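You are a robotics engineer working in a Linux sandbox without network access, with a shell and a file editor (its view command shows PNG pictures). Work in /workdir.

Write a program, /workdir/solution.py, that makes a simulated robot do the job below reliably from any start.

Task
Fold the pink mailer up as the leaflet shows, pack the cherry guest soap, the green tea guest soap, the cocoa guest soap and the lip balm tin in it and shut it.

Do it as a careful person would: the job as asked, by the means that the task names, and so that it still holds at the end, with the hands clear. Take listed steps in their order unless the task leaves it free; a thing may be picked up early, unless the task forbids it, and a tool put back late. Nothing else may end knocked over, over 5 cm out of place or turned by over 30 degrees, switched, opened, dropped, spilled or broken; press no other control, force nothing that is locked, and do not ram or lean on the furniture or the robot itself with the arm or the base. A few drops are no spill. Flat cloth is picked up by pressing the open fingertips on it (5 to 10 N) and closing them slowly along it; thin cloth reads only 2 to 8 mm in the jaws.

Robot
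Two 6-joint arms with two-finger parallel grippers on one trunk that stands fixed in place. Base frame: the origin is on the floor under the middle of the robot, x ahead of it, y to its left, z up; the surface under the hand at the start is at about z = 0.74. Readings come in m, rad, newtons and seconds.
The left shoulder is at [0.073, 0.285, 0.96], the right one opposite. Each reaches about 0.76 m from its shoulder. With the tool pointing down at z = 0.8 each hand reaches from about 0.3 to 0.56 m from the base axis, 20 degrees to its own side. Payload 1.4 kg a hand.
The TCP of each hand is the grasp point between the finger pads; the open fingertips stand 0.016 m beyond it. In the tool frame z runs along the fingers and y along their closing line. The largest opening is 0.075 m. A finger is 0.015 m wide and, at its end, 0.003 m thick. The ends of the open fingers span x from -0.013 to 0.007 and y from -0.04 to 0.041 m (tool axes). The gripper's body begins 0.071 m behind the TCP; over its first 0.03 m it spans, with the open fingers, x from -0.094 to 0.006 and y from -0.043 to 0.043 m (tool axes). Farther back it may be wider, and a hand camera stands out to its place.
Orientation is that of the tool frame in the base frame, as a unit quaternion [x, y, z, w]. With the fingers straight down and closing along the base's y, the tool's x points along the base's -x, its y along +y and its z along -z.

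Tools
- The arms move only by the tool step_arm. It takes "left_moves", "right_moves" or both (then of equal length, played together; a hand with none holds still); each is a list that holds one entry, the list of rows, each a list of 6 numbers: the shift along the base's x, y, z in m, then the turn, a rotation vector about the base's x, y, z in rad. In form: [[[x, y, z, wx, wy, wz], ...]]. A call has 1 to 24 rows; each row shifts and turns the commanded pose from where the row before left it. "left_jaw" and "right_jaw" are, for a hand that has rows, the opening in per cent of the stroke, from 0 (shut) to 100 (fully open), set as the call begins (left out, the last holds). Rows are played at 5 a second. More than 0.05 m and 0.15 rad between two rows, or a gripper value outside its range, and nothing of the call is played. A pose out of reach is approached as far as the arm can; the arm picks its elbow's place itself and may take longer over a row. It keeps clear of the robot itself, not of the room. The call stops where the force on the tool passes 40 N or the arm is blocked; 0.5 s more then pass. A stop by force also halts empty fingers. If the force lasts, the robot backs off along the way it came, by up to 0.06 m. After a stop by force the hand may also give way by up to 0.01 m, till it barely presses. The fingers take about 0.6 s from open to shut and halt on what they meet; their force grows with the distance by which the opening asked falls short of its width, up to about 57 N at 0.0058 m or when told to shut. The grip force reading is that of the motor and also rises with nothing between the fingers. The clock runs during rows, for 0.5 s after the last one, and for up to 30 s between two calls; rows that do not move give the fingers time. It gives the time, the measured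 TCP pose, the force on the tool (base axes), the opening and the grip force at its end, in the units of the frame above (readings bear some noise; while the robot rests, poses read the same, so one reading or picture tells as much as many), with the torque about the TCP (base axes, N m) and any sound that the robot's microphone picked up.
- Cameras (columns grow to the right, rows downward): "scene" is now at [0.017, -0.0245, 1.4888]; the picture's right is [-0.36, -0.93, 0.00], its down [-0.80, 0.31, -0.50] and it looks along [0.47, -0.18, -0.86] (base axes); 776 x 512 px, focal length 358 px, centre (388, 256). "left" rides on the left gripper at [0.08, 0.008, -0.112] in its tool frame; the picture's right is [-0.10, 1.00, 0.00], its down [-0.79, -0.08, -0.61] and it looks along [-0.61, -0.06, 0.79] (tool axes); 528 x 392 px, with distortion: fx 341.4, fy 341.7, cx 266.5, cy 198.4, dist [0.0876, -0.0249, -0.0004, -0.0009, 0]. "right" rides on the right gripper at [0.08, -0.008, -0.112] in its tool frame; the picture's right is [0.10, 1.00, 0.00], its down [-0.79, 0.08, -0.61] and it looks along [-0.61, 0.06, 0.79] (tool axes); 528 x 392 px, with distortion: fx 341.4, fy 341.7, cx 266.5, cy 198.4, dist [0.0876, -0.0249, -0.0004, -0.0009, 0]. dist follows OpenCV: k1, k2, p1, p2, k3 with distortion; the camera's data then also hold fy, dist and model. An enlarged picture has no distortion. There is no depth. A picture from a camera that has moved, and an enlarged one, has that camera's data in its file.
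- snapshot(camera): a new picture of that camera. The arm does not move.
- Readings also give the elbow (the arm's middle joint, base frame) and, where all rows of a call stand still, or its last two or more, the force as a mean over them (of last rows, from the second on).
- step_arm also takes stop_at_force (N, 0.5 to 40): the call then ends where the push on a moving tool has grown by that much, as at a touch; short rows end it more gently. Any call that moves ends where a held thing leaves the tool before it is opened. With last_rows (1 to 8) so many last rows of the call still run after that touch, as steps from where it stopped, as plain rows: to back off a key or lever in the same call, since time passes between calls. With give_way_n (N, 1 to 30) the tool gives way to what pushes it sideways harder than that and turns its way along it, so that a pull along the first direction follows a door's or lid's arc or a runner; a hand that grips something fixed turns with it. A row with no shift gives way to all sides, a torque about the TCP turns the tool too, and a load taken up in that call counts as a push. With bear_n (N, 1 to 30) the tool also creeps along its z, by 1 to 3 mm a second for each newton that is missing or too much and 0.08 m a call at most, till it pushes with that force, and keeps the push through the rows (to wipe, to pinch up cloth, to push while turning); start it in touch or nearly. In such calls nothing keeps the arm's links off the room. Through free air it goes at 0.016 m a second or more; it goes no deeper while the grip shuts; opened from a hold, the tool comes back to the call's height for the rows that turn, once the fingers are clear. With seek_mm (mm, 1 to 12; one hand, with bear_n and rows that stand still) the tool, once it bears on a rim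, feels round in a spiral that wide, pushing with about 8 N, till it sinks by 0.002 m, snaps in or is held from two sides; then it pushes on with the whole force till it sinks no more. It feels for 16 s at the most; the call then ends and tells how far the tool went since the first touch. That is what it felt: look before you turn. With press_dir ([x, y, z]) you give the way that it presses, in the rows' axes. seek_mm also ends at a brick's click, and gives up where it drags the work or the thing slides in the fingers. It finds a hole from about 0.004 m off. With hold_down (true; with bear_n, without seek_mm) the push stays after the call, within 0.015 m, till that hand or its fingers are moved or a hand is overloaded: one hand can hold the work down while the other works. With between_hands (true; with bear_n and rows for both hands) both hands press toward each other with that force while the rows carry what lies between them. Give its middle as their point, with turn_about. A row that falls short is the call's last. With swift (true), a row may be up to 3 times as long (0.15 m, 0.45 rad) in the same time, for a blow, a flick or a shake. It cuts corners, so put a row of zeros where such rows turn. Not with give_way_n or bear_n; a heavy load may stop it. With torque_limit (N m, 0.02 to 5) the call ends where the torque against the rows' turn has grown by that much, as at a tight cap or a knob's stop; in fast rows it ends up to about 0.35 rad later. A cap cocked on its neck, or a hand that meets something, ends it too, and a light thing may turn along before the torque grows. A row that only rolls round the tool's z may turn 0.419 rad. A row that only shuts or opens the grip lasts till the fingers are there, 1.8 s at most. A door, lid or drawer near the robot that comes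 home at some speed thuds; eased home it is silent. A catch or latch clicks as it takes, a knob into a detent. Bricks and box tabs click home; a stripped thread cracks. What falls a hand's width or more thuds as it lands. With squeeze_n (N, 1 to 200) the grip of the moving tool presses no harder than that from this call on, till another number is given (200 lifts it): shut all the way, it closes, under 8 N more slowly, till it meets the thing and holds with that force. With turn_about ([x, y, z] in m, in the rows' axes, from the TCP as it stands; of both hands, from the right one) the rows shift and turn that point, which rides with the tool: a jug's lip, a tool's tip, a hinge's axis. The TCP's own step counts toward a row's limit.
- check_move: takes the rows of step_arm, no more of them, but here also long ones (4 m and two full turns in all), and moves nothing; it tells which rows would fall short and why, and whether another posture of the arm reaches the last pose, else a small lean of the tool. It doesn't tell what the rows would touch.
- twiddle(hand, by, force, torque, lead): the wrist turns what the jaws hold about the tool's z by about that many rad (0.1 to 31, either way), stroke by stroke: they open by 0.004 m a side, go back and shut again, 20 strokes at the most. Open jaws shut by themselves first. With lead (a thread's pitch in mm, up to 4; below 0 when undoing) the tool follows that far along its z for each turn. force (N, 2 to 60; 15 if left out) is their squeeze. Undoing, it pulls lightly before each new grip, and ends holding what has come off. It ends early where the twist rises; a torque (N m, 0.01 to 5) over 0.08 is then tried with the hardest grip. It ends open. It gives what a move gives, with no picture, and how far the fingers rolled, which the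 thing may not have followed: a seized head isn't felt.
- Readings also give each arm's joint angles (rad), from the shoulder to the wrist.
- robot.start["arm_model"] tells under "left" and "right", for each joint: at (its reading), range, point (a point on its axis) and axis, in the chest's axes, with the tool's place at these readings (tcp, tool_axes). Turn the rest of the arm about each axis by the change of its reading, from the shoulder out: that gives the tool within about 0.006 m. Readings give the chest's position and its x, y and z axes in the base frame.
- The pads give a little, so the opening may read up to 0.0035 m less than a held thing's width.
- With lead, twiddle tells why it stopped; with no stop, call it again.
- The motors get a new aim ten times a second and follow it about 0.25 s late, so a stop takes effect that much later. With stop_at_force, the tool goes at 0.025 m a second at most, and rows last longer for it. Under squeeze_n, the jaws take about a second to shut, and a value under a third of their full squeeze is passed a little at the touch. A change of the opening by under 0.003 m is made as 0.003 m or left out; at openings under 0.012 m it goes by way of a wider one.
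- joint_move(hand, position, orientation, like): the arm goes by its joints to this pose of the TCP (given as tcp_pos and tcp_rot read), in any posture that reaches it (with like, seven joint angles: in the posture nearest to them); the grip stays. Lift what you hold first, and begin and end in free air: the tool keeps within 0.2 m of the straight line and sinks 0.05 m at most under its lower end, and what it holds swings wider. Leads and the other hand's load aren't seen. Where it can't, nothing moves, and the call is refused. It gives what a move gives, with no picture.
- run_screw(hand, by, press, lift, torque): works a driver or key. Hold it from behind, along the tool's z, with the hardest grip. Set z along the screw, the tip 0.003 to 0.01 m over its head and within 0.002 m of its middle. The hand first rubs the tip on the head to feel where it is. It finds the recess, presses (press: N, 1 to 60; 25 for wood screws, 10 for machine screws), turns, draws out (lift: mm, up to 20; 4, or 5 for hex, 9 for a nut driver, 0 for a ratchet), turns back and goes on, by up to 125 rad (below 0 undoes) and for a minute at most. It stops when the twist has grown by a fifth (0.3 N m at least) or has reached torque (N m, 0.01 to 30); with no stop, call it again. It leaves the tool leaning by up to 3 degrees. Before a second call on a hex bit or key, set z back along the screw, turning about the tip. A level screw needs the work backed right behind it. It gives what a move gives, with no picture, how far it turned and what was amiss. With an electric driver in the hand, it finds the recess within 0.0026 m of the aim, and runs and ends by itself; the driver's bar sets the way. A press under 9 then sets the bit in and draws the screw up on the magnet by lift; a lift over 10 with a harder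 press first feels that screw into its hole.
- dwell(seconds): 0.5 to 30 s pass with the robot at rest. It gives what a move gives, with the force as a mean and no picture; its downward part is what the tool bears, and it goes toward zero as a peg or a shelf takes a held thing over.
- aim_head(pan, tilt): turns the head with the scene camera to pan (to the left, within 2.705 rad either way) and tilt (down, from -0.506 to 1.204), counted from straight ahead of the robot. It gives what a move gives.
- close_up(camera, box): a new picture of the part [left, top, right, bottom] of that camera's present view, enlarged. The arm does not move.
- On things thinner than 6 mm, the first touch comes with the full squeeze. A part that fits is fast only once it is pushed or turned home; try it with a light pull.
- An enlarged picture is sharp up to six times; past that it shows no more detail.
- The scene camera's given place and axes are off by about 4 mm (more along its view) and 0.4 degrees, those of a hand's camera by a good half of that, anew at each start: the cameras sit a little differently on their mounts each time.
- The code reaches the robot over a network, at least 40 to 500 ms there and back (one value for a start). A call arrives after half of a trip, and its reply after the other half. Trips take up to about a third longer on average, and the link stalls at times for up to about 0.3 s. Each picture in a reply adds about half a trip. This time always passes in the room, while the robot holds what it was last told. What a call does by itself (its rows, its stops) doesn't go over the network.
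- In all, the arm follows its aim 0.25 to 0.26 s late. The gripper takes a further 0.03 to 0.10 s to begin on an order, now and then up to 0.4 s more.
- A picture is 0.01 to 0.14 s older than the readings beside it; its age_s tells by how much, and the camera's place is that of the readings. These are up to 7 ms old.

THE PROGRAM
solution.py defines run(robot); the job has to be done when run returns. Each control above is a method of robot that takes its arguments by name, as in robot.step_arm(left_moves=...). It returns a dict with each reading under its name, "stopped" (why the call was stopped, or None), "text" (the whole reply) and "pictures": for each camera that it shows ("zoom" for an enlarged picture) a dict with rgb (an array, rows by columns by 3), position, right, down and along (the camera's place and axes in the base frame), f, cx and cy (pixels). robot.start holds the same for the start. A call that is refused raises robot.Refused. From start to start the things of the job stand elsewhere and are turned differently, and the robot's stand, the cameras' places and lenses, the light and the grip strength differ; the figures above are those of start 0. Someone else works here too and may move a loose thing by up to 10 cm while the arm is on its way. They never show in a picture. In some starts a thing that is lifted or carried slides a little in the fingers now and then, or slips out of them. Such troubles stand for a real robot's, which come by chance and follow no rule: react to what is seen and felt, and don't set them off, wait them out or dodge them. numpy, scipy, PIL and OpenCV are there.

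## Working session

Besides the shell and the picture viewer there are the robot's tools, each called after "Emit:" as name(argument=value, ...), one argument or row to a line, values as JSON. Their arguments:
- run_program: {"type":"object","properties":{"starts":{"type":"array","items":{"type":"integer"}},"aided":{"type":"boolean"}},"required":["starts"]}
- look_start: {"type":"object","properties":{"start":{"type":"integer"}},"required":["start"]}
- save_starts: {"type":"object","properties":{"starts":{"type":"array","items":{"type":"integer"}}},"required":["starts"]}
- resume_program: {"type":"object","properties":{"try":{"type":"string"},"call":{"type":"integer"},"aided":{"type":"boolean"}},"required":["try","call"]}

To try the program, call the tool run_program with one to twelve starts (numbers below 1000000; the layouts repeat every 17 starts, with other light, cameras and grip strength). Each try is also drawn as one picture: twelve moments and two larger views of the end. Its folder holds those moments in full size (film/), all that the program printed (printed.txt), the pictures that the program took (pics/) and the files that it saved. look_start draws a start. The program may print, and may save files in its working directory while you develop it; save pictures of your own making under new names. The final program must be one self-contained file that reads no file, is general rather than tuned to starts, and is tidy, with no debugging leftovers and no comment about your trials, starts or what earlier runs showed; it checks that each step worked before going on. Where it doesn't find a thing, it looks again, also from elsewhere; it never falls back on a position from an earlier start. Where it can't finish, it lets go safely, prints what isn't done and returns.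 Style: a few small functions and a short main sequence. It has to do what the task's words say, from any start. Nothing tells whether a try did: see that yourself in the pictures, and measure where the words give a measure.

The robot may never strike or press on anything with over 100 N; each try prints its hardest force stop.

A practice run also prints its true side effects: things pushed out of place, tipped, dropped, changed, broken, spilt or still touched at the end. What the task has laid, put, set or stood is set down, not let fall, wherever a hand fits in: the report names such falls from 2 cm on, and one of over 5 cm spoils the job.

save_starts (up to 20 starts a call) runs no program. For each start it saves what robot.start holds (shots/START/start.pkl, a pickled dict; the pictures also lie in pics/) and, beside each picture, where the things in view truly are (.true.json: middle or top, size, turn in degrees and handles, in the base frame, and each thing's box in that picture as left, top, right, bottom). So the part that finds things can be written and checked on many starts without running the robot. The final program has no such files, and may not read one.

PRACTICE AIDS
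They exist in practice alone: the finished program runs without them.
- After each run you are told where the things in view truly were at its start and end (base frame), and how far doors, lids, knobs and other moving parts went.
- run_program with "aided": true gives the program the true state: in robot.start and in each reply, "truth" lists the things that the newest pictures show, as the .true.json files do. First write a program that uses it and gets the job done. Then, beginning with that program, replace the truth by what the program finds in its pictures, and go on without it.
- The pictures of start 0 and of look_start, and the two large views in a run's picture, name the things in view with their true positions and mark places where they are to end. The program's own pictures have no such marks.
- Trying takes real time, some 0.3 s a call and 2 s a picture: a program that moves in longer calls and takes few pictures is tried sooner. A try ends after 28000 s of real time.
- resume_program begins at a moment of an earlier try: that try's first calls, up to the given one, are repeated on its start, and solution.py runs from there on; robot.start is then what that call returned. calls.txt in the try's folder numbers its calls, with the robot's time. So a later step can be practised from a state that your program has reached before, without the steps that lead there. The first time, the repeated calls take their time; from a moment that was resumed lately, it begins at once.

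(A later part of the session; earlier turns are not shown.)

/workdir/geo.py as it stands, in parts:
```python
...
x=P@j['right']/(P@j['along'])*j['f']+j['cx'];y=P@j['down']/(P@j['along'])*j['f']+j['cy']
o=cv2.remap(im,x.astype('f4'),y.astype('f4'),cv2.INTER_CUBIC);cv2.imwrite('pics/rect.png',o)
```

Emit:
run_program(
  starts=[14],
)

```text
start 14: the program ran to its end; ended at 44 s after 44 calls; force stops 0; side effects: none; picture: runs/004_start14/film.png
truly, at the start (base frame, m): pink mailer middle [0.412, -0.109, 0.741], turned -109.0 degrees; cherry guest soap middle [0.509, 0.232, 0.757], turned 64.0 degrees; pink mailer inside top [0.416, -0.11, 0.743], turned -109.0 degrees; green tea guest soap middle [0.419, 0.276, 0.757], turned 64.0 degrees; cocoa guest soap middle [0.371, -0.4, 0.757], turned -90.0 degrees; lip balm tin middle [0.471, -0.4, 0.757], turned -90.0 degrees; pink mailer right outer wall middle [0.367, -0.236, 0.741], turned to 0.0 degrees (shut 90.0, open 0.0); pink mailer right wall top middle [0.356, -0.269, 0.741], turned to 0.0 degrees (shut 90.0, open 0.0); pink mailer right inner wall middle [0.344, -0.302, 0.741], turned to 0.0 degrees (shut 90.0, open 0.0); pink mailer right back ear middle [0.458, -0.261, 0.741], turned to 0.0 degrees (shut 90.0, open 0.0); pink mailer right front ear middle [0.28, -0.199, 0.741], turned to -0.0 degrees (shut 90.0, open 0.0); sample board middle [0.421, -0.4, 0.744], turned -90.0 degrees; pink mailer back wall middle [0.502, -0.14, 0.741], turned to -0.0 degrees (shut 90.0, open 0.0); pink mailer front wall middle [0.322, -0.077, 0.741], turned to 0.0 degrees (shut 90.0, open 0.0); pink mailer right lid wing middle [0.554, -0.281, 0.741], turned to 0.0 degrees (shut 90.0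, open 0.0); pink mailer left front ear middle [0.365, 0.044, 0.741], turned to -0.0 degrees (shut 90.0, open 0.0)
truly, at the end (base frame, m): pink mailer middle [0.412, -0.109, 0.741], turned -109.0 degrees; cherry guest soap middle [0.509, 0.232, 0.757], turned 64.0 degrees; pink mailer inside top [0.416, -0.11, 0.743], turned -109.0 degrees; green tea guest soap middle [0.419, 0.276, 0.757], turned 64.0 degrees; cocoa guest soap middle [0.371, -0.4, 0.757], turned -90.0 degrees; lip balm tin middle [0.471, -0.4, 0.757], turned -90.0 degrees; pink mailer right inner wall middle [0.344, -0.302, 0.741], turned to 0.0 degrees (shut 90.0, open 0.0); pink mailer right wall top middle [0.356, -0.269, 0.741], turned to 0.0 degrees (shut 90.0, open 0.0); pink mailer right outer wall middle [0.367, -0.236, 0.741], turned to 0.0 degrees (shut 90.0, open 0.0); pink mailer right back ear middle [0.458, -0.261, 0.741], turned to 0.0 degrees (shut 90.0, open 0.0); sample board middle [0.421, -0.4, 0.744], turned -90.0 degrees; pink mailer right front ear middle [0.28, -0.199, 0.741], turned to -0.0 degrees (shut 90.0, open 0.0); pink mailer right lid wing middle [0.554, -0.281, 0.741], turned to 0.0 degrees (shut 90.0, open 0.0); pink mailer back wall middle [0.502, -0.14, 0.741], turned to -0.0 degrees (shut 90.0, open 0.0); pink mailer front wall middle [0.322, -0.077, 0.741], turned to 0.0 degrees (shut 90.0, open 0.0); pink mailer left front ear middle [0.365, 0.044, 0.741], turned to -0.0 degrees (shut 90.0, open 0.0)
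truly, parts that move: pink mailer right outer wall turns from 90 (shut) to 0 (open) degrees: 0 at the start, 0 to 0 on the way, 0 at the end; pink mailer right wall top turns from 90 (shut) to 0 (open) degrees: 0 at the start, 0 to 0 on the way, 0 at the end; pink mailer right inner wall turns from 90 (shut) to 0 (open) degrees: 0 at the start, 0 to 0 on the way, 0 at the end; pink mailer right back ear turns from 90 (shut) to 0 (open) degrees: 0 at the start, 0 to 0 on the way, 0 at the end; pink mailer right front ear turns from 90 (shut) to 0 (open) degrees: -0 at the start, -0 to -0 on the way, -0 at the end; pink mailer back wall turns from 90 (shut) to 0 (open) degrees: -0 at the start, -0 to -0 on the way, -0 at the end; pink mailer front wall turns from 90 (shut) to 0 (open) degrees: 0 at the start, 0 to 0 on the way, 0 at the end; pink mailer right lid wing turns from 90 (shut) to 0 (open) degrees: 0 at the start, 0 to 0 on the way, 0 at the end
, -0.2] w 0.0 None []
back left err mm [0.1 0.1 0. ] deg [0.  0.  0.1] F [-1.1, 0.0, 0.1] w 0.075 None []
back right err mm [ 0.7 -0.1  0.4] deg [ 0.  -0.4  0.3] F [-1.6, -0.6, 0.8] w 0.0 None []
back left err mm [0.1 0.1 0. ] deg [0.  0.  0.1] F [-0.2, 0.0, -0.3] w 0.075 None []
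back right err mm [ 2.7 -0.2  0.3] deg [ 0.  -0.4  0.3] F [2.4, -0.1, 1.3] w 0.0 None []
back left err mm [0.1 0.1 0. ] deg [0.  0.  0.1] F [-0.3, 0.2, -0.6] w 0.075 None []
back right err mm [ 2.9 -0.1 -0.9] deg [ 0.1 -0.1  0.3] F [7.2, 0.7, 1.1] w 0.0 None []
back left err mm [0.1 0.1 0. ] deg [0.  0.  0.1] F [0.2, -0.1, -0.1] w 0.075 None []
back right err mm [ 1.4  0.2 -2.9] deg [0.1 0.4 0.3] F [3.9, -0.7, 0.8] w 0.0 None []
back left err mm [0.1 0.1 0. ] deg [0.  0.  0.1] F [0.5, 0.3, 0.0] w 0.075 None []
back right err mm [ 2.5  0.5 -2.1] deg [0.1 0.4 0.3] F [3.8, -0.3, 0.5] w 0.0 None []
back left err mm [0.1 0.1 0. ] deg [0.  0.  0.1] F [0.2, -0.2, 0.2] w 0.075 None []
back right err mm [ 1.6  0.5 -1.8] deg [0.1 0.6 0.3] F [4.7, -0.1, 0.5] w 0.0 None []
back left err mm [0.1 0.1 0. ] deg [0.  0.  0.1] F [0.3, -0.6, 0.2] w 0.075 None []
back right err mm [ 1.1  0.3 -1.8] deg [0.1 0.6 0.2] F [3.3, 0.5, 0.0] w 0.0 None []
back left err mm [0.1 0.1 0. ] deg [0.  0.  0.1] F [0.0, -0.2, 0.9] w 0.075 None []
back right err mm [ 0.2  0.5 -2.5] deg [0.2 0.7 0.2] F [4.9, 1.6, 0.3] w 0.0 None []
back left err mm [0.1 0.1 0. ] deg [0.  0.  0.1] F [0.0, -0.2, -0.2] w 0.075 None []
back right err mm [ 1.   0.6 -2.2] deg [0.2 0.7 0.2] F [5.8, 0.1, 0.0] w 0.0 None []
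back left err mm [0.1 0.1 0. ] deg [0.  0.  0.1] F [-0.9, -0.4, -0.1] w 0.075 None []
back right err mm [-0.2  0.7 -1.4] deg [0.2 0.7 0.2] F [5.5, 0.1, -0.2] w 0.0 None []
clock: 43.7
left_tcp_pos: [0.2646, 0.0639, 1.0126]
left_tcp_rot: [0.002, 1.0, -0.005, -0.001]
left_force: [-0.9, -0.4, -0.1]
left_moment: [-0.03, -0.04, -0.01]
left_width: 0.075
left_finger_force: 0.1
left_joint angles: [0.756, 0.279, 0.0, 1.377, 1.48, 1.562, 0.752]
left_elbow: [0.127, 0.2359, 1.2141]
right_tcp_pos: [0.3598, -0.2993, 0.8986]
right_tcp_rot: [0.257, 0.966, 0.0, -0.006]
right_force: [5.5, 0.1, -0.2]
right_moment: [0.0, 0.05, 0.01]
right_width: 0.0
right_finger_force: 45.6
right_joint angles: [-0.063, 0.309, 0.0, 1.798, 1.049, 1.569, 0.457]
right_elbow: [0.1602, -0.3059, 1.212]
right joints allow a turn about the tool's z of: [1.571, -2.618]
chest position: [-0.0002, 0.0002, 0.96]
chest axes: [[1.0, 0.0, 0.0], [0.0, 1.0, 0.0], [0.0, 0.0, 1.0]]
```

```bash
cd /workdir; grep -v " left err" runs/004_start14/printed.txt | head -28; cat > mont.py <<'E'
import sys,glob
from PIL import Image,ImageDraw
# mont.py out cols width files...
out,cols,w=sys.argv[1],int(sys.argv[2]),int(sys.argv[3]); fs=sys.argv[4:]
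ims=[Image.open(f).convert('RGB') for f in fs]
h=max(int(i.height*w/i.width) for i in ims)
W=Image.new('RGB',(w*cols,h*((len(ims)+cols-1)//cols)))
for k,(i,f) in enumerate(zip(ims,fs)):
    i=i.resize((w,int(i.height*w/i.width)),Image.LANCZOS); ImageDraw.Draw(i).text((3,3),f.split('/')[-1][:-4],fill=(255,255,0))
    W.paste(i,((k%cols)*w,(k//cols)*h))
W.save('pics/'+out+'.png')
E
python3 mont.py m 3 560 runs/004_start14/pics/*zoom.png
```

```text
/workdir/runs/004_start14 True
0 right err mm [0.2 2.7 1.7] deg [0.2 0.5 0. ] F [5.6, 0.1, 1.0] w 0.075 None []
-30 right err mm [ 0.2  1.6 -1.5] deg [0.3 0.6 0.7] F [7.6, -1.2, 0.7] w 0.075 None []
-60 right err mm [-1.   1.7 -1.3] deg [0.3 0.8 1. ] F [4.7, 0.3, 0.4] w 0.075 None []
-90 right err mm [ 0.4  1.4 -0.8] deg [0.2 0.4 0.6] F [2.8, 0.5, -0.4] w 0.075 None []
-120 right err mm [0.3 0.  0.2] deg [0.1 0.5 0.2] F [5.5, -2.0, 0.8] w 0.075 None []
30 right err mm [ 1.5 -0.8 -1.2] deg [ 0.2  0.2 -0.5] F [0.5, -0.2, 0.2] w 0.075 None []
60 right err mm [ 0.2 -0.3 -1.2] deg [ 0.2  0.6 -0.5] F [6.4, -0.1, -0.4] w 0.075 None []
60 right err mm [ 0.2 -0.1 -1.2] deg [ 0.1  0.6 -0.1] F [3.5, 0.9, 0.7] w 0.0 None []
-30 right err mm [ 1.7  1.4 -1.1] deg [0.  0.1 0.5] F [1.9, 0.3, -0.5] w 0.0 None []
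still right err mm [ 1.7  1.3 -1.1] deg [0.  0.1 0.5] F [2.3, -0.5, 0.0] w 0.0 None []
still right err mm [ 1.6  1.3 -1.1] deg [0.  0.1 0.5] F [2.3, -0.3, 1.0] w 0.0 None []
still right err mm [ 1.6  1.3 -1.1] deg [0.  0.1 0.5] F [2.1, 0.0, 0.2] w 0.0 None []
still right err mm [ 1.6  1.3 -1.1] deg [0.  0.1 0.5] F [1.3, 1.0, 1.0] w 0.0 None []
creep right err mm [-0.4  1.3 -1.1] deg [0.  0.1 0.5] F [-0.9, 0.1, -0.7] w 0.0 None []
creep right err mm [-1.5  1.3 -0.3] deg [ 0.1 -0.   0.3] F [-6.8, 0.9, -1.1] w 0.0 None []
creep right err mm [-2.   1.4 -0.1] deg [ 0.1 -0.3  0.5] F [-3.9, 0.7, -0.5] w 0.0 None []
creep right err mm [-1.4  1.   0.5] deg [ 0.1 -0.3  0.5] F [-4.9, -0.1, -0.6] w 0.0 None []
creep right err mm [-1.7  0.5  0.9] deg [ 0.  -0.4  0.5] F [-3.6, 0.8, -1.3] w 0.0 None []
creep right err mm [-2.7  0.4  1.1] deg [ 0.1 -0.3  0.3] F [-4.0, 1.2, -0.3] w 0.0 None []
creep right err mm [-2.3  0.5  0.7] deg [ 0.1 -0.3  0.5] F [-7.0, 0.9, -1.4] w 0.0 None []
creep right err mm [-1.9  0.7  0.3] deg [ 0.1 -0.3  0.5] F [-4.4, -0.5, -1.4] w 0.0 None []
creep right err mm [-1.9  0.3 -0.2] deg [ 0.  -0.4  0.3] F [-4.0, 0.7, -0.8] w 0.0 None []
creep right err mm [-1.4  0.2  0.4] deg [ 0.  -0.4  0.3] F [-5.2, 0.6, -0.2] w 0.0 None []
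back right err mm [ 0.7 -0.1  0.4] deg [ 0.  -0.4  0.3] F [-1.6, -0.6, 0.8] w 0.0 None []
back right err mm [ 2.7 -0.2  0.3] deg [ 0.  -0.4  0.3] F [2.4, -0.1, 1.3] w 0.0 None []
back right err mm [ 2.9 -0.1 -0.9] deg [ 0.1 -0.1  0.3] F [7.2, 0.7, 1.1] w 0.0 None []
back right err mm [ 1.4  0.2 -2.9] deg [0.1 0.4 0.3] F [3.9, -0.7, 0.8] w 0.0 None []
```

View /workdir/pics/m.png

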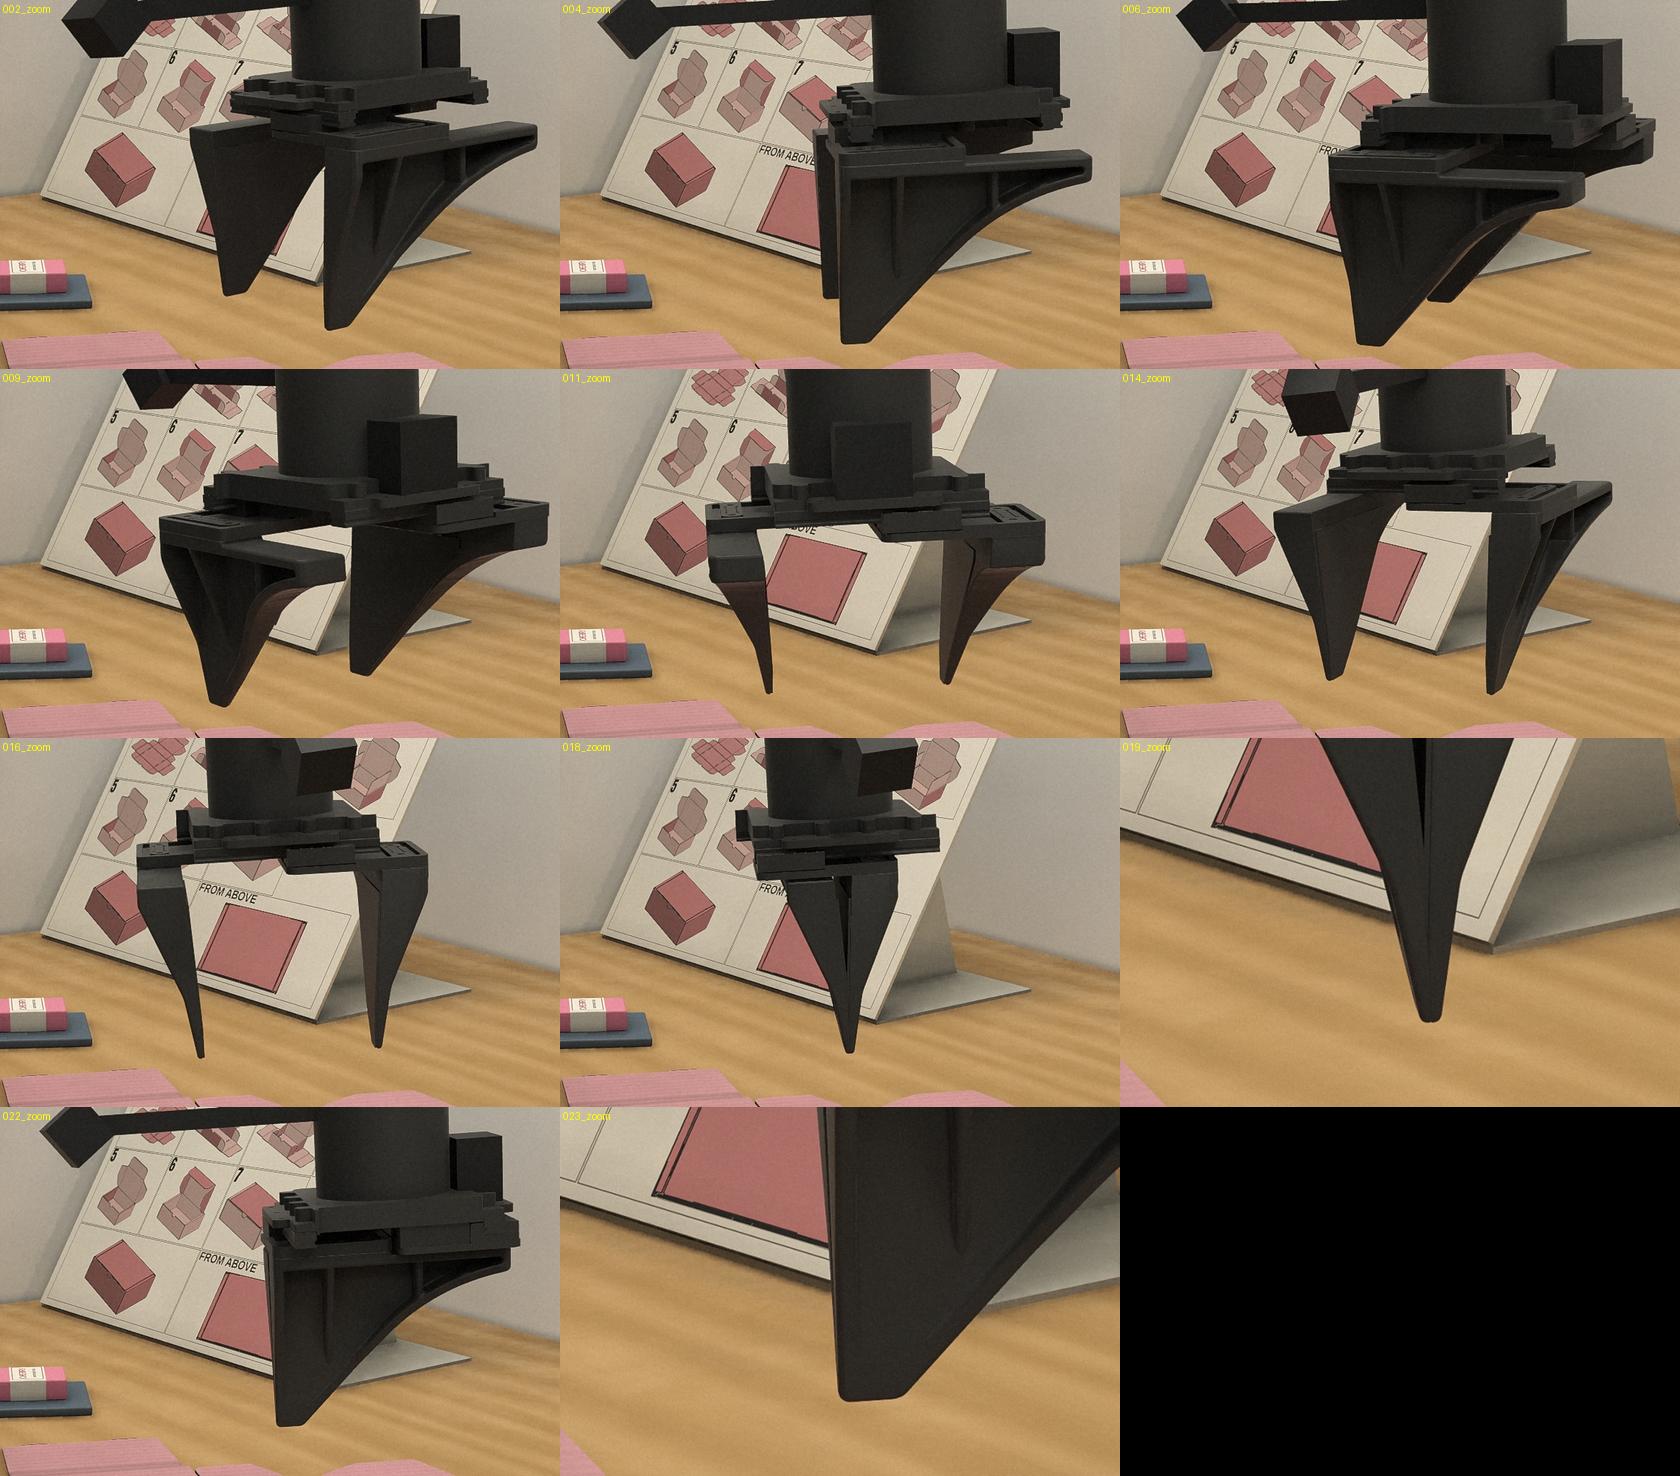

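```bash
cd /workdir
python3 - <<'E'
import pickle,numpy as np
from scipy.spatial.transform import Rotation as Rot
from scipy.optimize import least_squares
def fk(q,side,L):
    q1,q2,_,q3,q4,q5,q6=q
    Rz=lambda a:Rot.from_rotvec([0,0,a]).as_matrix();Ry=lambda a:Rot.from_rotvec([0,a,0]).as_matrix();Rx=lambda a:Rot.from_rotvec([a,0,0]).as_matrix()
    p=np.array([.06,.3*side,.96]);R=Rz(-side*q1);p=p+R@[.02,0,0]
    R=R@Ry(q2);p=p+R@[0,0,L[0]]
    R=R@Ry(q3);p=p+R@[-L[2],0,L[1]]
    R=R@Ry(q4);p=p+R@[0,0,L[3]]
    R=R@Rx(-side*(q5-np.pi/2))@Rz(-side*q6)
    return p+R@[L[4],L[6],L[5]],R
D=[pickle.load(open(f'shots/{s}/start.pkl','rb'))['arm_model'] for s in range(17)]
def res(L):
    o=[]
    for m in D:
        for h,s in(('left',1),('right',-1)):
            p,R=fk(m[h]['at'],s,L);o+=list(p-m[h]['tcp']-[0,0,.96])+list(.1*(R-np.array(m[h]['tool_axes']).T).ravel())
    return o
r=least_squares(res,[.264,.245,.06,.07,.044,.167,0]);print(r.x,np.abs(r.fun).max())
for h,s in(('left',1),('right',-1)):
  print(fk(D[0][h]['at'],s,r.x),D[0][h]['tool_axes'])
E
```

```text
[ 2.63931365e-01  2.44993547e-01  6.00595211e-02  7.47320601e-02
  4.39922602e-02  1.65555827e-01 -5.66696062e-06] 8.869749629714097e-05
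(array([0.27402795, 0.01775007, 0.95454739]), array([[-9.99932132e-01,  3.63469590e-03,  1.10689227e-02],
       [ 3.62351324e-03,  9.99992904e-01, -1.03016237e-03],
       [-1.10725885e-02, -9.89984068e-04, -9.99938207e-01]])) [[-0.9999, 0.0036, -0.0111], [0.0036, 1.0, -0.001], [0.0111, -0.0011, -0.9999]]
(array([ 0.31377099, -0.33241192,  0.95368614]), array([[-0.99989358, -0.01376128,  0.00484287],
       [-0.01378913,  0.99988831, -0.00576484],
       [-0.004763  , -0.00583101, -0.99997166]])) [[-0.9999, -0.0137, -0.0048], [-0.0137, 0.9999, -0.0058], [0.0049, -0.0057, -1.0]]
```

```bash
cd /workdir; cat > src/kin.py <<'E'
import numpy as np
import cv2
from scipy.spatial.transform import Rotation as Rot

HANDS = ("left", "right")
SIDE = {"left": 1, "right": -1}
DOWN = np.diag([-1.0, 1.0, -1.0])
X, Y, Z = np.eye(3)
UPPER, FORE, CRANK, WRIST = 0.26393, 0.245, 0.06006, 0.07473
TCP = np.array([0.044, 0.0, 0.16556])
LOW = np.array([-2.583, -1.536, 0.035, -1.536, -1.536, -2.059])
HIGH = np.array([3.019, 2.059, 3.054, 1.536, 1.536, 2.059])


def spin(v):
    return cv2.Rodrigues(np.asarray(v, float))[0]


def rot(axis, deg):
    return spin(np.asarray(axis, float) / np.linalg.norm(axis) * np.radians(deg))


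def pose(p, R=np.eye(3)):
    T = np.eye(4)
    T[:3, :3], T[:3, 3] = R, p
    return T


def inv(T):
    return pose(-T[:3, :3].T @ T[:3, 3], T[:3, :3].T)


def apply(T, p):
    return np.asarray(p, float) @ T[:3, :3].T + T[:3, 3]


def gap(A, B):
    return np.r_[B[:3, 3] - A[:3, 3], Rot.from_matrix(B[:3, :3] @ A[:3, :3].T).as_rotvec()]


def shifted(T, d):
    return pose(T[:3, 3] + d[:3], spin(d[3:]) @ T[:3, :3])


def read_pose(r, hand):
    return pose(r[hand + "_tcp_pos"], Rot.from_quat(r[hand + "_tcp_rot"]).as_matrix())


def chain(hand, q):
    s = SIDE[hand]
    p, R = np.array([0.06, 0.3 * s, 0.96]), np.eye(3)
    points, axes = [], []
    for axis, angle, link in zip((-s * Z, Y, Y, Y, -s * X, -s * Z), q,
                                 (0.02 * X, UPPER * Z, [-CRANK, 0, FORE], WRIST * Z, 0 * Z, TCP)):
        points.append(p)
        axes.append(R @ axis)
        R = R @ spin(axis * angle)
        p = p + R @ link
    return pose(p, R), np.array(points), np.array(axes)


def joints(hand, T):
    s, R = SIDE[hand], T[:3, :3]
    w = T[:3, 3] - R @ TCP - [0.06, 0.3 * s, 0.96]
    yaw = np.arctan2(w[1], w[0])
    R = spin(-yaw * Z) @ R
    pitch = np.arctan2(R[0, 2], R[2, 2]) % (2 * np.pi)
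    R = spin(-pitch * Y) @ R
    r, z = np.hypot(w[0], w[1]) - 0.02 - WRIST * np.sin(pitch), w[2] - WRIST * np.cos(pitch)
    fore = np.hypot(FORE, CRANK)
    c = (r * r + z * z - UPPER ** 2 - fore ** 2) / (2 * UPPER * fore)
    bend = np.arccos(np.clip(c, -1, 1))
    q2 = np.arctan2(r, z) - np.arctan2(fore * np.sin(bend), UPPER + fore * np.cos(bend))
    q3 = bend + np.arctan2(CRANK, FORE) - max(c - 1, 0) * 10
    return np.array([-s * yaw, q2, q3, pitch - q2 - q3, -s * np.arctan2(-R[1, 2], R[2, 2]),
                     -s * np.arctan2(-R[0, 1], R[0, 0])])


def margin(hand, T):
    q = joints(hand, T)
    return min((q - LOW).min(), (HIGH - q).min(), q[2] - 0.45)
E
cat > src/arm.py <<'E'


class Rig:
    def __init__(self, robot):
        self.robot, self.r = robot, robot.start
        self.cmd = {h: read_pose(self.r, h) for h in HANDS}

    def go(self, step=0.03, turn=0.12, hold=0, **kw):
        goals = {h: kw.pop(h) for h in HANDS if h in kw}
        n = 1
        for h, T in goals.items():
            d = gap(self.cmd[h], T)
            n = max(n, int(np.ceil(np.linalg.norm(d[:3]) / step)), int(np.ceil(np.linalg.norm(d[3:]) / turn)))
        rows = {h: [(gap(self.cmd[h], T) / n).tolist()] * n + [[0.0] * 6] * hold for h, T in goals.items()}
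        for i in range(0, n + hold, 24):
            self.r = self.robot.step_arm(**{h + "_moves": [v[i:i + 24]] for h, v in rows.items()}, **kw)
            if self.r["stopped"]:
                break
        self.cmd.update(goals)
        return self.r
E
cat > exp.py <<'E'
import pickle
def run(robot):
    g=Rig(robot); tr={t['name']:t for t in robot.start['truth']}
    m=tr['pink mailer']; M=pose([*m['centre'][:2],.74],rot(Z,m['yaw']+90))
    rng=np.random.default_rng(1); out=[]
    park={h:pose([.27,.42*SIDE[h],.97],DOWN) for h in HANDS}
    g.go(**park)
    for h in HANDS:
        n=0
        while n<18:
            R=rot(Z,rng.uniform(-100,100))@rot(Y,rng.uniform(-35,45))@rot(X,rng.uniform(-45,45))@DOWN
            p=apply(M,[rng.uniform(-.15,.2),rng.uniform(-.22,.22),rng.uniform(.06,.2)])
            T=pose(p,R); c=apply(T,[.08,0,-.112]); a=R@[-.61,0,.79]
            if a[2]>-.5: continue
            hit=apply(inv(M),c+a*(.74-c[2])/a[2])
            if abs(hit[0]-.04)>.14 or abs(hit[1])>.14: continue
            ok=True
            for s in np.linspace(0,1,12):
                Ti=shifted(g.cmd[h],gap(g.cmd[h],T)*s); ci=apply(Ti,[.08,0,-.112])
                if margin(h,Ti)<.05 or (ci[0]<.18 and ci[2]<.97) or Ti[0,3]<.22: ok=False
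            if not ok: continue
            n+=1
            g.go(**{h:T,h+'_jaw':[0,100,0,50][n%4]},hold=1)
            r=robot.snapshot(camera=h)
            out.append(dict(h=h,cmd=T,r={k:v for k,v in g.r.items() if k not in('truth','text')},pic=r['pictures'][h]))
            print(h,np.round(gap(T,read_pose(g.r,h))*1e3,1),g.r['stopped'])
        up=g.cmd[h].copy(); up[2,3]=max(up[2,3],.9); g.go(**{h:up})
        g.go(**{h:park[h]})
    pickle.dump((M,out),open('cal.pkl','wb'))
E
cat src/kin.py src/arm.py exp.py > solution.py; python3 - <<'E'
exec(open('src/kin.py').read())
rng=np.random.default_rng(0)
for h in HANDS:
  for i in range(3):
    q=np.array([0,.5,1.5,.8,0,0])+rng.uniform(-.7,.7,6); print(np.abs(joints(h,chain(h,q)[0])-q).max())
E
```

```text
1.6653345369377348e-15
6.661338147750939e-16
2.220446049250313e-16
1.7763568394002505e-15
1.1102230246251565e-15
2.220446049250313e-16
```

Emit:
run_program(
  starts=[14,1],
  aided=true,
)

```text
start 14: the program ran to its end; ended at 136 s after 78 calls; force stops 0; side effects: none; picture: runs/005_start14/film.png
truly, at the start (base frame, m): pink mailer middle [0.412, -0.109, 0.741], turned -109.0 degrees; cherry guest soap middle [0.509, 0.232, 0.757], turned 64.0 degrees; pink mailer inside top [0.416, -0.11, 0.743], turned -109.0 degrees; green tea guest soap middle [0.419, 0.276, 0.757], turned 64.0 degrees; cocoa guest soap middle [0.371, -0.4, 0.757], turned -90.0 degrees; lip balm tin middle [0.471, -0.4, 0.757], turned -90.0 degrees; pink mailer right outer wall middle [0.367, -0.236, 0.741], turned to 0.0 degrees (shut 90.0, open 0.0); pink mailer right wall top middle [0.356, -0.269, 0.741], turned to 0.0 degrees (shut 90.0, open 0.0); pink mailer right inner wall middle [0.344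, -0.302, 0.741], turned to 0.0 degrees (shut 90.0, open 0.0); pink mailer right back ear middle [0.458, -0.261, 0.741], turned to 0.0 degrees (shut 90.0, open 0.0); pink mailer right front ear middle [0.28, -0.199, 0.741], turned to -0.0 degrees (shut 90.0, open 0.0); sample board middle [0.421, -0.4, 0.744], turned -90.0 degrees; pink mailer back wall middle [0.502, -0.14, 0.741], turned to -0.0 degrees (shut 90.0, open 0.0); pink mailer front wall middle [0.322, -0.077, 0.741], turned to 0.0 degrees (shut 90.0, open 0.0); pink mailer right lid wing middle [0.554, -0.281, 0.741], turned to 0.0 degrees (shut 90.0, open 0.0); pink mailer left front ear middle [0.365, 0.044, 0.741], turned to -0.0 degrees (shut 90.0, open 0.0)
truly, at the end (base frame, m): pink mailer middle [0.412, -0.109, 0.741], turned -109.0 degrees; cherry guest soap middle [0.509, 0.232, 0.757], turned 64.0 degrees; pink mailer inside top [0.416, -0.11, 0.743], turned -109.0 degrees; green tea guest soap middle [0.419, 0.276, 0.757], turned 64.0 degrees; cocoa guest soap middle [0.371, -0.4, 0.757], turned -90.0 degrees; lip balm tin middle [0.471, -0.4, 0.757], turned -90.0 degrees; pink mailer right inner wall middle [0.344, -0.302, 0.741], turned to 0.0 degrees (shut 90.0, open 0.0); sample board middle [0.421, -0.4, 0.744], turned -90.0 degrees; pink mailer right wall top middle [0.356, -0.269, 0.741], turned to 0.0 degrees (shut 90.0, open 0.0); pink mailer right outer wall middle [0.367, -0.236, 0.741], turned to 0.0 degrees (shut 90.0, open 0.0); pink mailer right front ear middle [0.28, -0.199, 0.741], turned to -0.0 degrees (shut 90.0, open 0.0); pink mailer right back ear middle [0.458, -0.261, 0.741], turned to 0.0 degrees (shut 90.0, open 0.0); order board middle [0.464, 0.254, 0.744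], turned 64.0 degrees; pink mailer right lid wing middle [0.554, -0.281, 0.741], turned to 0.0 degrees (shut 90.0, open 0.0); pink mailer front wall middle [0.322, -0.077, 0.741], turned to 0.0 degrees (shut 90.0, open 0.0); pink mailer back wall middle [0.502, -0.14, 0.741], turned to -0.0 degrees (shut 90.0, open 0.0)
truly, parts that move: pink mailer right outer wall turns from 90 (shut) to 0 (open) degrees: 0 at the start, 0 to 0 on the way, 0 at the end; pink mailer right wall top turns from 90 (shut) to 0 (open) degrees: 0 at the start, 0 to 0 on the way, 0 at the end; pink mailer right inner wall turns from 90 (shut) to 0 (open) degrees: 0 at the start, 0 to 0 on the way, 0 at the end; pink mailer right back ear turns from 90 (shut) to 0 (open) degrees: 0 at the start, 0 to 0 on the way, 0 at the end; pink mailer right front ear turns from 90 (shut) to 0 (open) degrees: -0 at the start, -0 to -0 on the way, -0 at the end; pink mailer back wall turns from 90 (shut) to 0 (open) degrees: -0 at the start, -0 to -0 on the way, -0 at the end; pink mailer front wall turns from 90 (shut) to 0 (open) degrees: 0 at the start, 0 to 0 on the way, 0 at the end; pink mailer right lid wing turns from 90 (shut) to 0 (open) degrees: 0 at the start, 0 to 0 on the way, 0 at the end
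left [  5.6   5.6   2.1   6.  -17.8  -6.4] None
left [-1.9  4.3  3.3  5.6 11.8  4.3] None
left [ 0.4 -5.2 -4.6 -3.8 13.7  8.1] None
left [ -0.   -0.1  -5.   16.1  10.5 -10.9] None
left [  1.4  -1.4   4.1 -14.8  -3.6  17.5] None
left [ 0.4  1.9 -3.8  0.6 10.6 14.3] None
left [ 1.6 -0.5 -5.2 14.2 -1.2  9.6] None
left [ -1.4  -0.1   2.8   7.9 -12.9 -10.4] None
left [ 1.6 -1.4  4.4 -5.4 -2.9  0.9] None
left [ 0.4  0.1 -1.6 -1.2  4.  19.6] None
left [-0.  -1.  -4.  12.8  1.7 -4.6] None
left [ -0.    0.8   4.7 -10.   -1.6  14.5] None
left [-3.   1.  -4.8 13.6  9.1 -7.1] None
left [-0.6  0.9 -5.4 10.9 12.4  3.3] None
left [-1.1 -0.5  2.9 -8.3  4.8  7.4] None
left [-1.  -3.6 -8.3  0.8 12.2  4.5] None
left [-2.1  1.4 -4.3  6.5 16.8 -2.7] None
left [  0.2   0.1   3.2 -15.5   5.3  12.5] None
right [ -1.1  -3.8   0.8 -10.2  -3.1  -4. ] None
right [ -0.9   1.   -2.9  -1.9  10.8 -10.5] None
right [  0.6   1.1  -0.4   2.2 -14.4  -2.4] None
right [ 1.6 -0.5 -2.8  2.4 12.8  9.2] None
right [  2.3   0.1  -0.8  -8.    6.  -10.5] None
right [ -4.5  -0.8  -1.7 -16.2   5.8   8.7] None
right [ 1.5  0.3 -5.3  0.   8.7 10.2] None
right [-2.3  4.7  0.7  9.9 -6.6  0.4] None
right [  2.8  -0.7  -2.6 -12.8  -0.    5.8] None
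right [-0.2  0.2 -3.3 -0.1 18.1 -8.6] None
right [ 3.  -0.8 -1.8 -3.5 -6.4 -0.4] None
right [  3.8  -0.5  -1.7  -8.8 -14.2  12. ] None
right [  1.9  -0.7   3.  -10.7 -15.1   5.3] None
right [ 4.3  3.  -2.5 11.2 -3.4  2.9] None
right [ -3.5  -1.2  -0.6 -13.3  -5.    4.8] None
right [  5.2  -1.1  -6.5 -11.1   9.1   1.8] None
right [  2.4  -0.6  -4.7   5.9   7.7 -11.7] None
right [ 2.9 -2.6 -3.7  1.9  8.7  8.9] None

start 1: the program ran to its end; ended at 129 s after 77 calls; force stops 0; side effects: none; picture: runs/005_start1/film.png
truly, at the start (base frame, m): pink mailer middle [0.461, 0.047, 0.741], turned -68.0 degrees; cherry guest soap middle [0.43, 0.373, 0.757], turned -103.0 degrees; pink mailer inside top [0.465, 0.048, 0.743], turned -68.0 degrees; green tea guest soap middle [0.527, 0.349, 0.757], turned -103.0 degrees; cocoa guest soap middle [0.421, -0.3, 0.757], turned -90.0 degrees; lip balm tin middle [0.521, -0.3, 0.757], turned -90.0 degrees; pink mailer left inner wall middle [0.384, 0.236, 0.741], turned to 0.0 degrees (shut 90.0, open 0.0); pink mailer left wall top middle [0.397, 0.204, 0.741], turned to 0.0 degrees (shut 90.0, open 0.0); pink mailer left outer wall middle [0.41, 0.172, 0.741], turned to 0.0 degrees (shut 90.0, open 0.0); pink mailer front wall middle [0.373, 0.011, 0.741], turned to 0.0 degrees (shut 90.0, open 0.0); pink mailer right front ear middle [0.422, -0.108, 0.741], turned to -0.0 degrees (shut 90.0, open 0.0); pink mailer left front ear middle [0.325, 0.131, 0.741], turned to -0.0 degrees (shut 90.0, open 0.0); pink mailer left back ear middle [0.5, 0.201, 0.741], turned to 0.0 degrees (shut 90.0, open 0.0); order board middle [0.479, 0.361, 0.744], turned -103.0 degrees; pink mailer right outer wall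 middle [0.512, -0.078, 0.741], turned to 0.0 degrees (shut 90.0, open 0.0); pink mailer right wall top middle [0.525, -0.111, 0.741], turned to 0.0 degrees (shut 90.0, open 0.0)
truly, at the end (base frame, m): pink mailer middle [0.461, 0.047, 0.741], turned -68.0 degrees; cherry guest soap middle [0.43, 0.373, 0.757], turned -103.0 degrees; pink mailer inside top [0.465, 0.048, 0.743], turned -68.0 degrees; green tea guest soap middle [0.527, 0.349, 0.757], turned -103.0 degrees; cocoa guest soap middle [0.421, -0.3, 0.757], turned -90.0 degrees; lip balm tin middle [0.521, -0.3, 0.757], turned -90.0 degrees; pink mailer left inner wall middle [0.384, 0.236, 0.741], turned to 0.0 degrees (shut 90.0, open 0.0); order board middle [0.479, 0.361, 0.744], turned -103.0 degrees; sample board middle [0.471, -0.3, 0.744], turned -90.0 degrees; pink mailer left wall top middle [0.397, 0.204, 0.741], turned to 0.0 degrees (shut 90.0, open 0.0); pink mailer left outer wall middle [0.41, 0.172, 0.741], turned to 0.0 degrees (shut 90.0, open 0.0); pink mailer left front ear middle [0.325, 0.131, 0.741], turned to -0.0 degrees (shut 90.0, open 0.0); pink mailer left back ear middle [0.5, 0.201, 0.741], turned to 0.0 degrees (shut 90.0, open 0.0); pink mailer right front ear middle [0.422, -0.108, 0.741], turned to -0.0 degrees (shut 90.0, open 0.0); pink mailer left lid wing middle [0.595, 0.225, 0.741], turned to 0.0 degrees (shut 90.0, open 0.0); pink mailer right inner wall middle [0.538, -0.142, 0.741], turned to 0.0 degrees (shut 90.0, open 0.0)
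truly, parts that move: pink mailer left inner wall turns from 90 (shut) to 0 (open) degrees: 0 at the start, 0 to 0 on the way, 0 at the end; pink mailer left wall top turns from 90 (shut) to 0 (open) degrees: 0 at the start, 0 to 0 on the way, 0 at the end; pink mailer left outer wall turns from 90 (shut) to 0 (open) degrees: 0 at the start, 0 to 0 on the way, 0 at the end; pink mailer front wall turns from 90 (shut) to 0 (open) degrees: 0 at the start, 0 to 0 on the way, 0 at the end; pink mailer right front ear turns from 90 (shut) to 0 (open) degrees: -0 at the start, -0 to -0 on the way, -0 at the end; pink mailer left front ear turns from 90 (shut) to 0 (open) degrees: -0 at the start, -0 to -0 on the way, -0 at the end; pink mailer left back ear turns from 90 (shut) to 0 (open) degrees: 0 at the start, 0 to 0 on the way, 0 at the end; pink mailer right outer wall turns from 90 (shut) to 0 (open) degrees: 0 at the start, 0 to 0 on the way, 0 at the end
left [-1.6  3.7  1.7  8.7 -1.2 -5.9] None
left [ -0.6   0.    3.3 -10.8   1.9  -3.6] None
left [ 0.1 -0.8  4.5  7.2 -7.2  8. ] None
left [ 1.3 -0.5 -2.4 -3.1 18.   7.6] None
left [  0.9  -0.6   1.9 -13.1   2.2   3.4] None
left [ 1.3 -2.   2.  10.9 -7.2  0.7] None
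left [-0.9 -1.8  3.5 -8.9 -4.4 -4.4] None
left [-1.7 -3.1 -3.1 -1.5  9.1 -1.8] None
left [-0.4 -0.5 -8.4 23.4  6.4 -7.6] None
left [ 0.6 -1.9 -4.6 -2.1 17.6  4.3] None
left [ 1.  -0.1 -4.2 15.4  1.8 -7.4] None
left [ 0.7 -3.7 -3.4  1.5 16.4  2.2] None
left [ -1.2  -2.1   1.1   5.1 -12.9   2.8] None
left [  1.6  -2.3  -5.1   9.3   0.2 -18.6] None
left [ -0.8  -3.8  -0.2 -11.1 -10.9   6.4] None
left [ 0.8 -2.3 -4.2 -5.   9.2 -4.5] None
left [-0.5 -2.4  1.4 -8.1 -8.6 -6.8] None
left [ 3.8 -2.4 -7.   6.7 -2.2 -3.6] None
right [  1.9  -4.9   4.4   1.8 -14.2   0.5] None
right [-0.6 -3.1 -5.1 -3.5 14.8  4.1] None
right [ -4.4  -0.1 -10.6 -14.9  11.5   9.7] None
right [-1.   0.8  5.7 11.9  4.8  7.3] None
right [  2.9   0.7   7.9   3.7 -32.7  -5.2] None
right [-3.3  3.   5.8 10.7 -5.1 16.7] None
right [ 2.6  1.1  1.8 -8.3 -8.7 -4.8] None
right [-2.6 -0.8  0.5  4.6 -4.1 10.8] None
right [ 0.4 -1.3  0.2 10.   6.1 -8.1] None
right [  1.   -0.6  -6.1 -10.9   9.8  -8.7] None
right [ 2.  -1.1 -3.2 -2.5  4.6  1.3] None
right [-2.5  2.5 -7.5  5.  22.  -3.3] None
right [  0.6  -1.3  -2.8 -10.   -2.7   9.6] None
right [ 0.1 -0.7  0.9 13.5  4.5  1.6] None
right [ -1.8  -1.   -7.7 -14.7   7.9   8.1] None
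right [-1.5 -0.3 -4.8  4.4 13.4 -7.2] None
right [-1.7 -1.5 -1.1 -4.8 -6.4 13.4] None
right [  4.3   3.1  14.   21.1 -20.3   4.5] None
```

```bash
cd /workdir; python3 mont.py m 4 400 $(ls runs/005_start14/pics/*_{left,right}.png | sed -n '2,7p;21,26p')
```

```text
(no output)
```

View /workdir/pics/m.png

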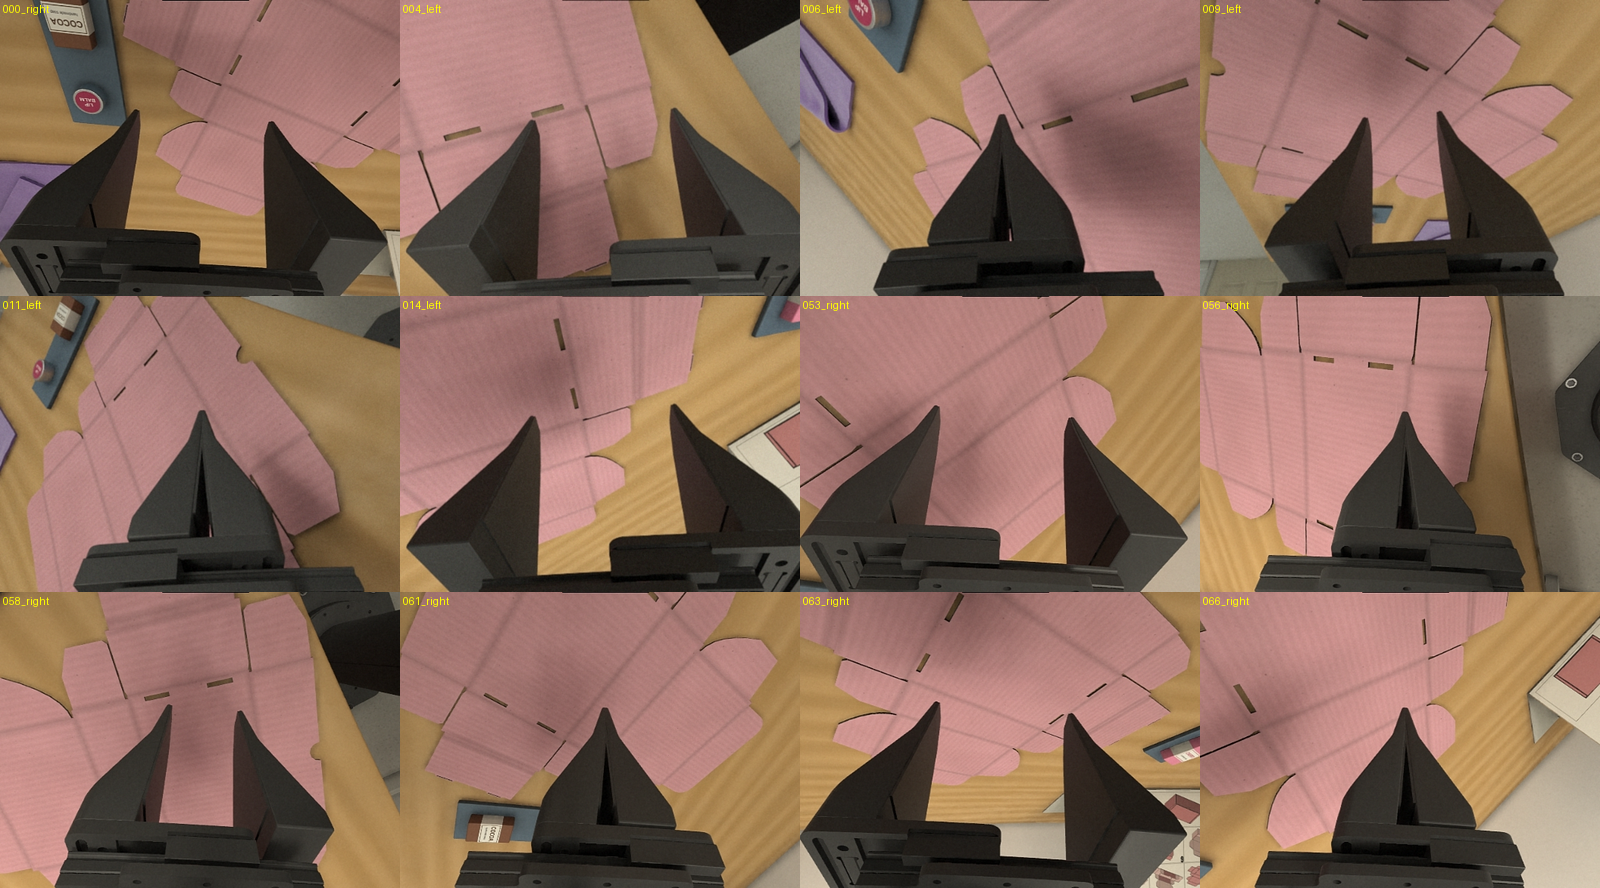

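```bash
cd /workdir; python3 - <<'E'
import cv2,json,numpy as np
np.set_printoptions(precision=1,suppress=True,linewidth=200)
def rect(n):
    j=json.load(open(f'runs/003_start1/pics/{n}_zoom.json')); im=cv2.imread(f'runs/003_start1/pics/{n}_zoom.png')
    a=np.radians(22.1);R=np.array([[np.cos(a),-np.sin(a),0],[np.sin(a),np.cos(a),0],[0,0,1]])
    U,V=np.meshgrid(np.arange(320,-140,-.25),np.arange(250,-20,-.25),indexing='ij')
    P=(np.stack([U/1e3,V/1e3,0*U],-1)*1.005+[.0135,-.0052,0])@R.T+[.461,.047,.743]-np.array(j['position'])
    x=P@j['right']/(P@j['along'])*j['f']+j['cx'];y=P@j['down']/(P@j['along'])*j['f']+j['cy']
    return cv2.remap(im,x.astype('f4'),y.astype('f4'),cv2.INTER_CUBIC)
a,b=rect('016'),rect('017'); o=np.vstack([b[:800],a[800:]])
for k in range(0,260,20):
    x=int((250-k)*4); cv2.line(o,(x,0),(x,o.shape[0]),(255,255,255),1); cv2.putText(o,str(k),(x+2,12),0,.45,(0,255,255))
for k in range(-120,320,20):
    y=int((320-k)*4); cv2.line(o,(0,y),(o.shape[1],y),(255,255,255),1); cv2.putText(o,str(k),(2,y-2),0,.45,(0,255,255))
cv2.imwrite('pics/rect.png',o)
E
```

```text
(no output)
```

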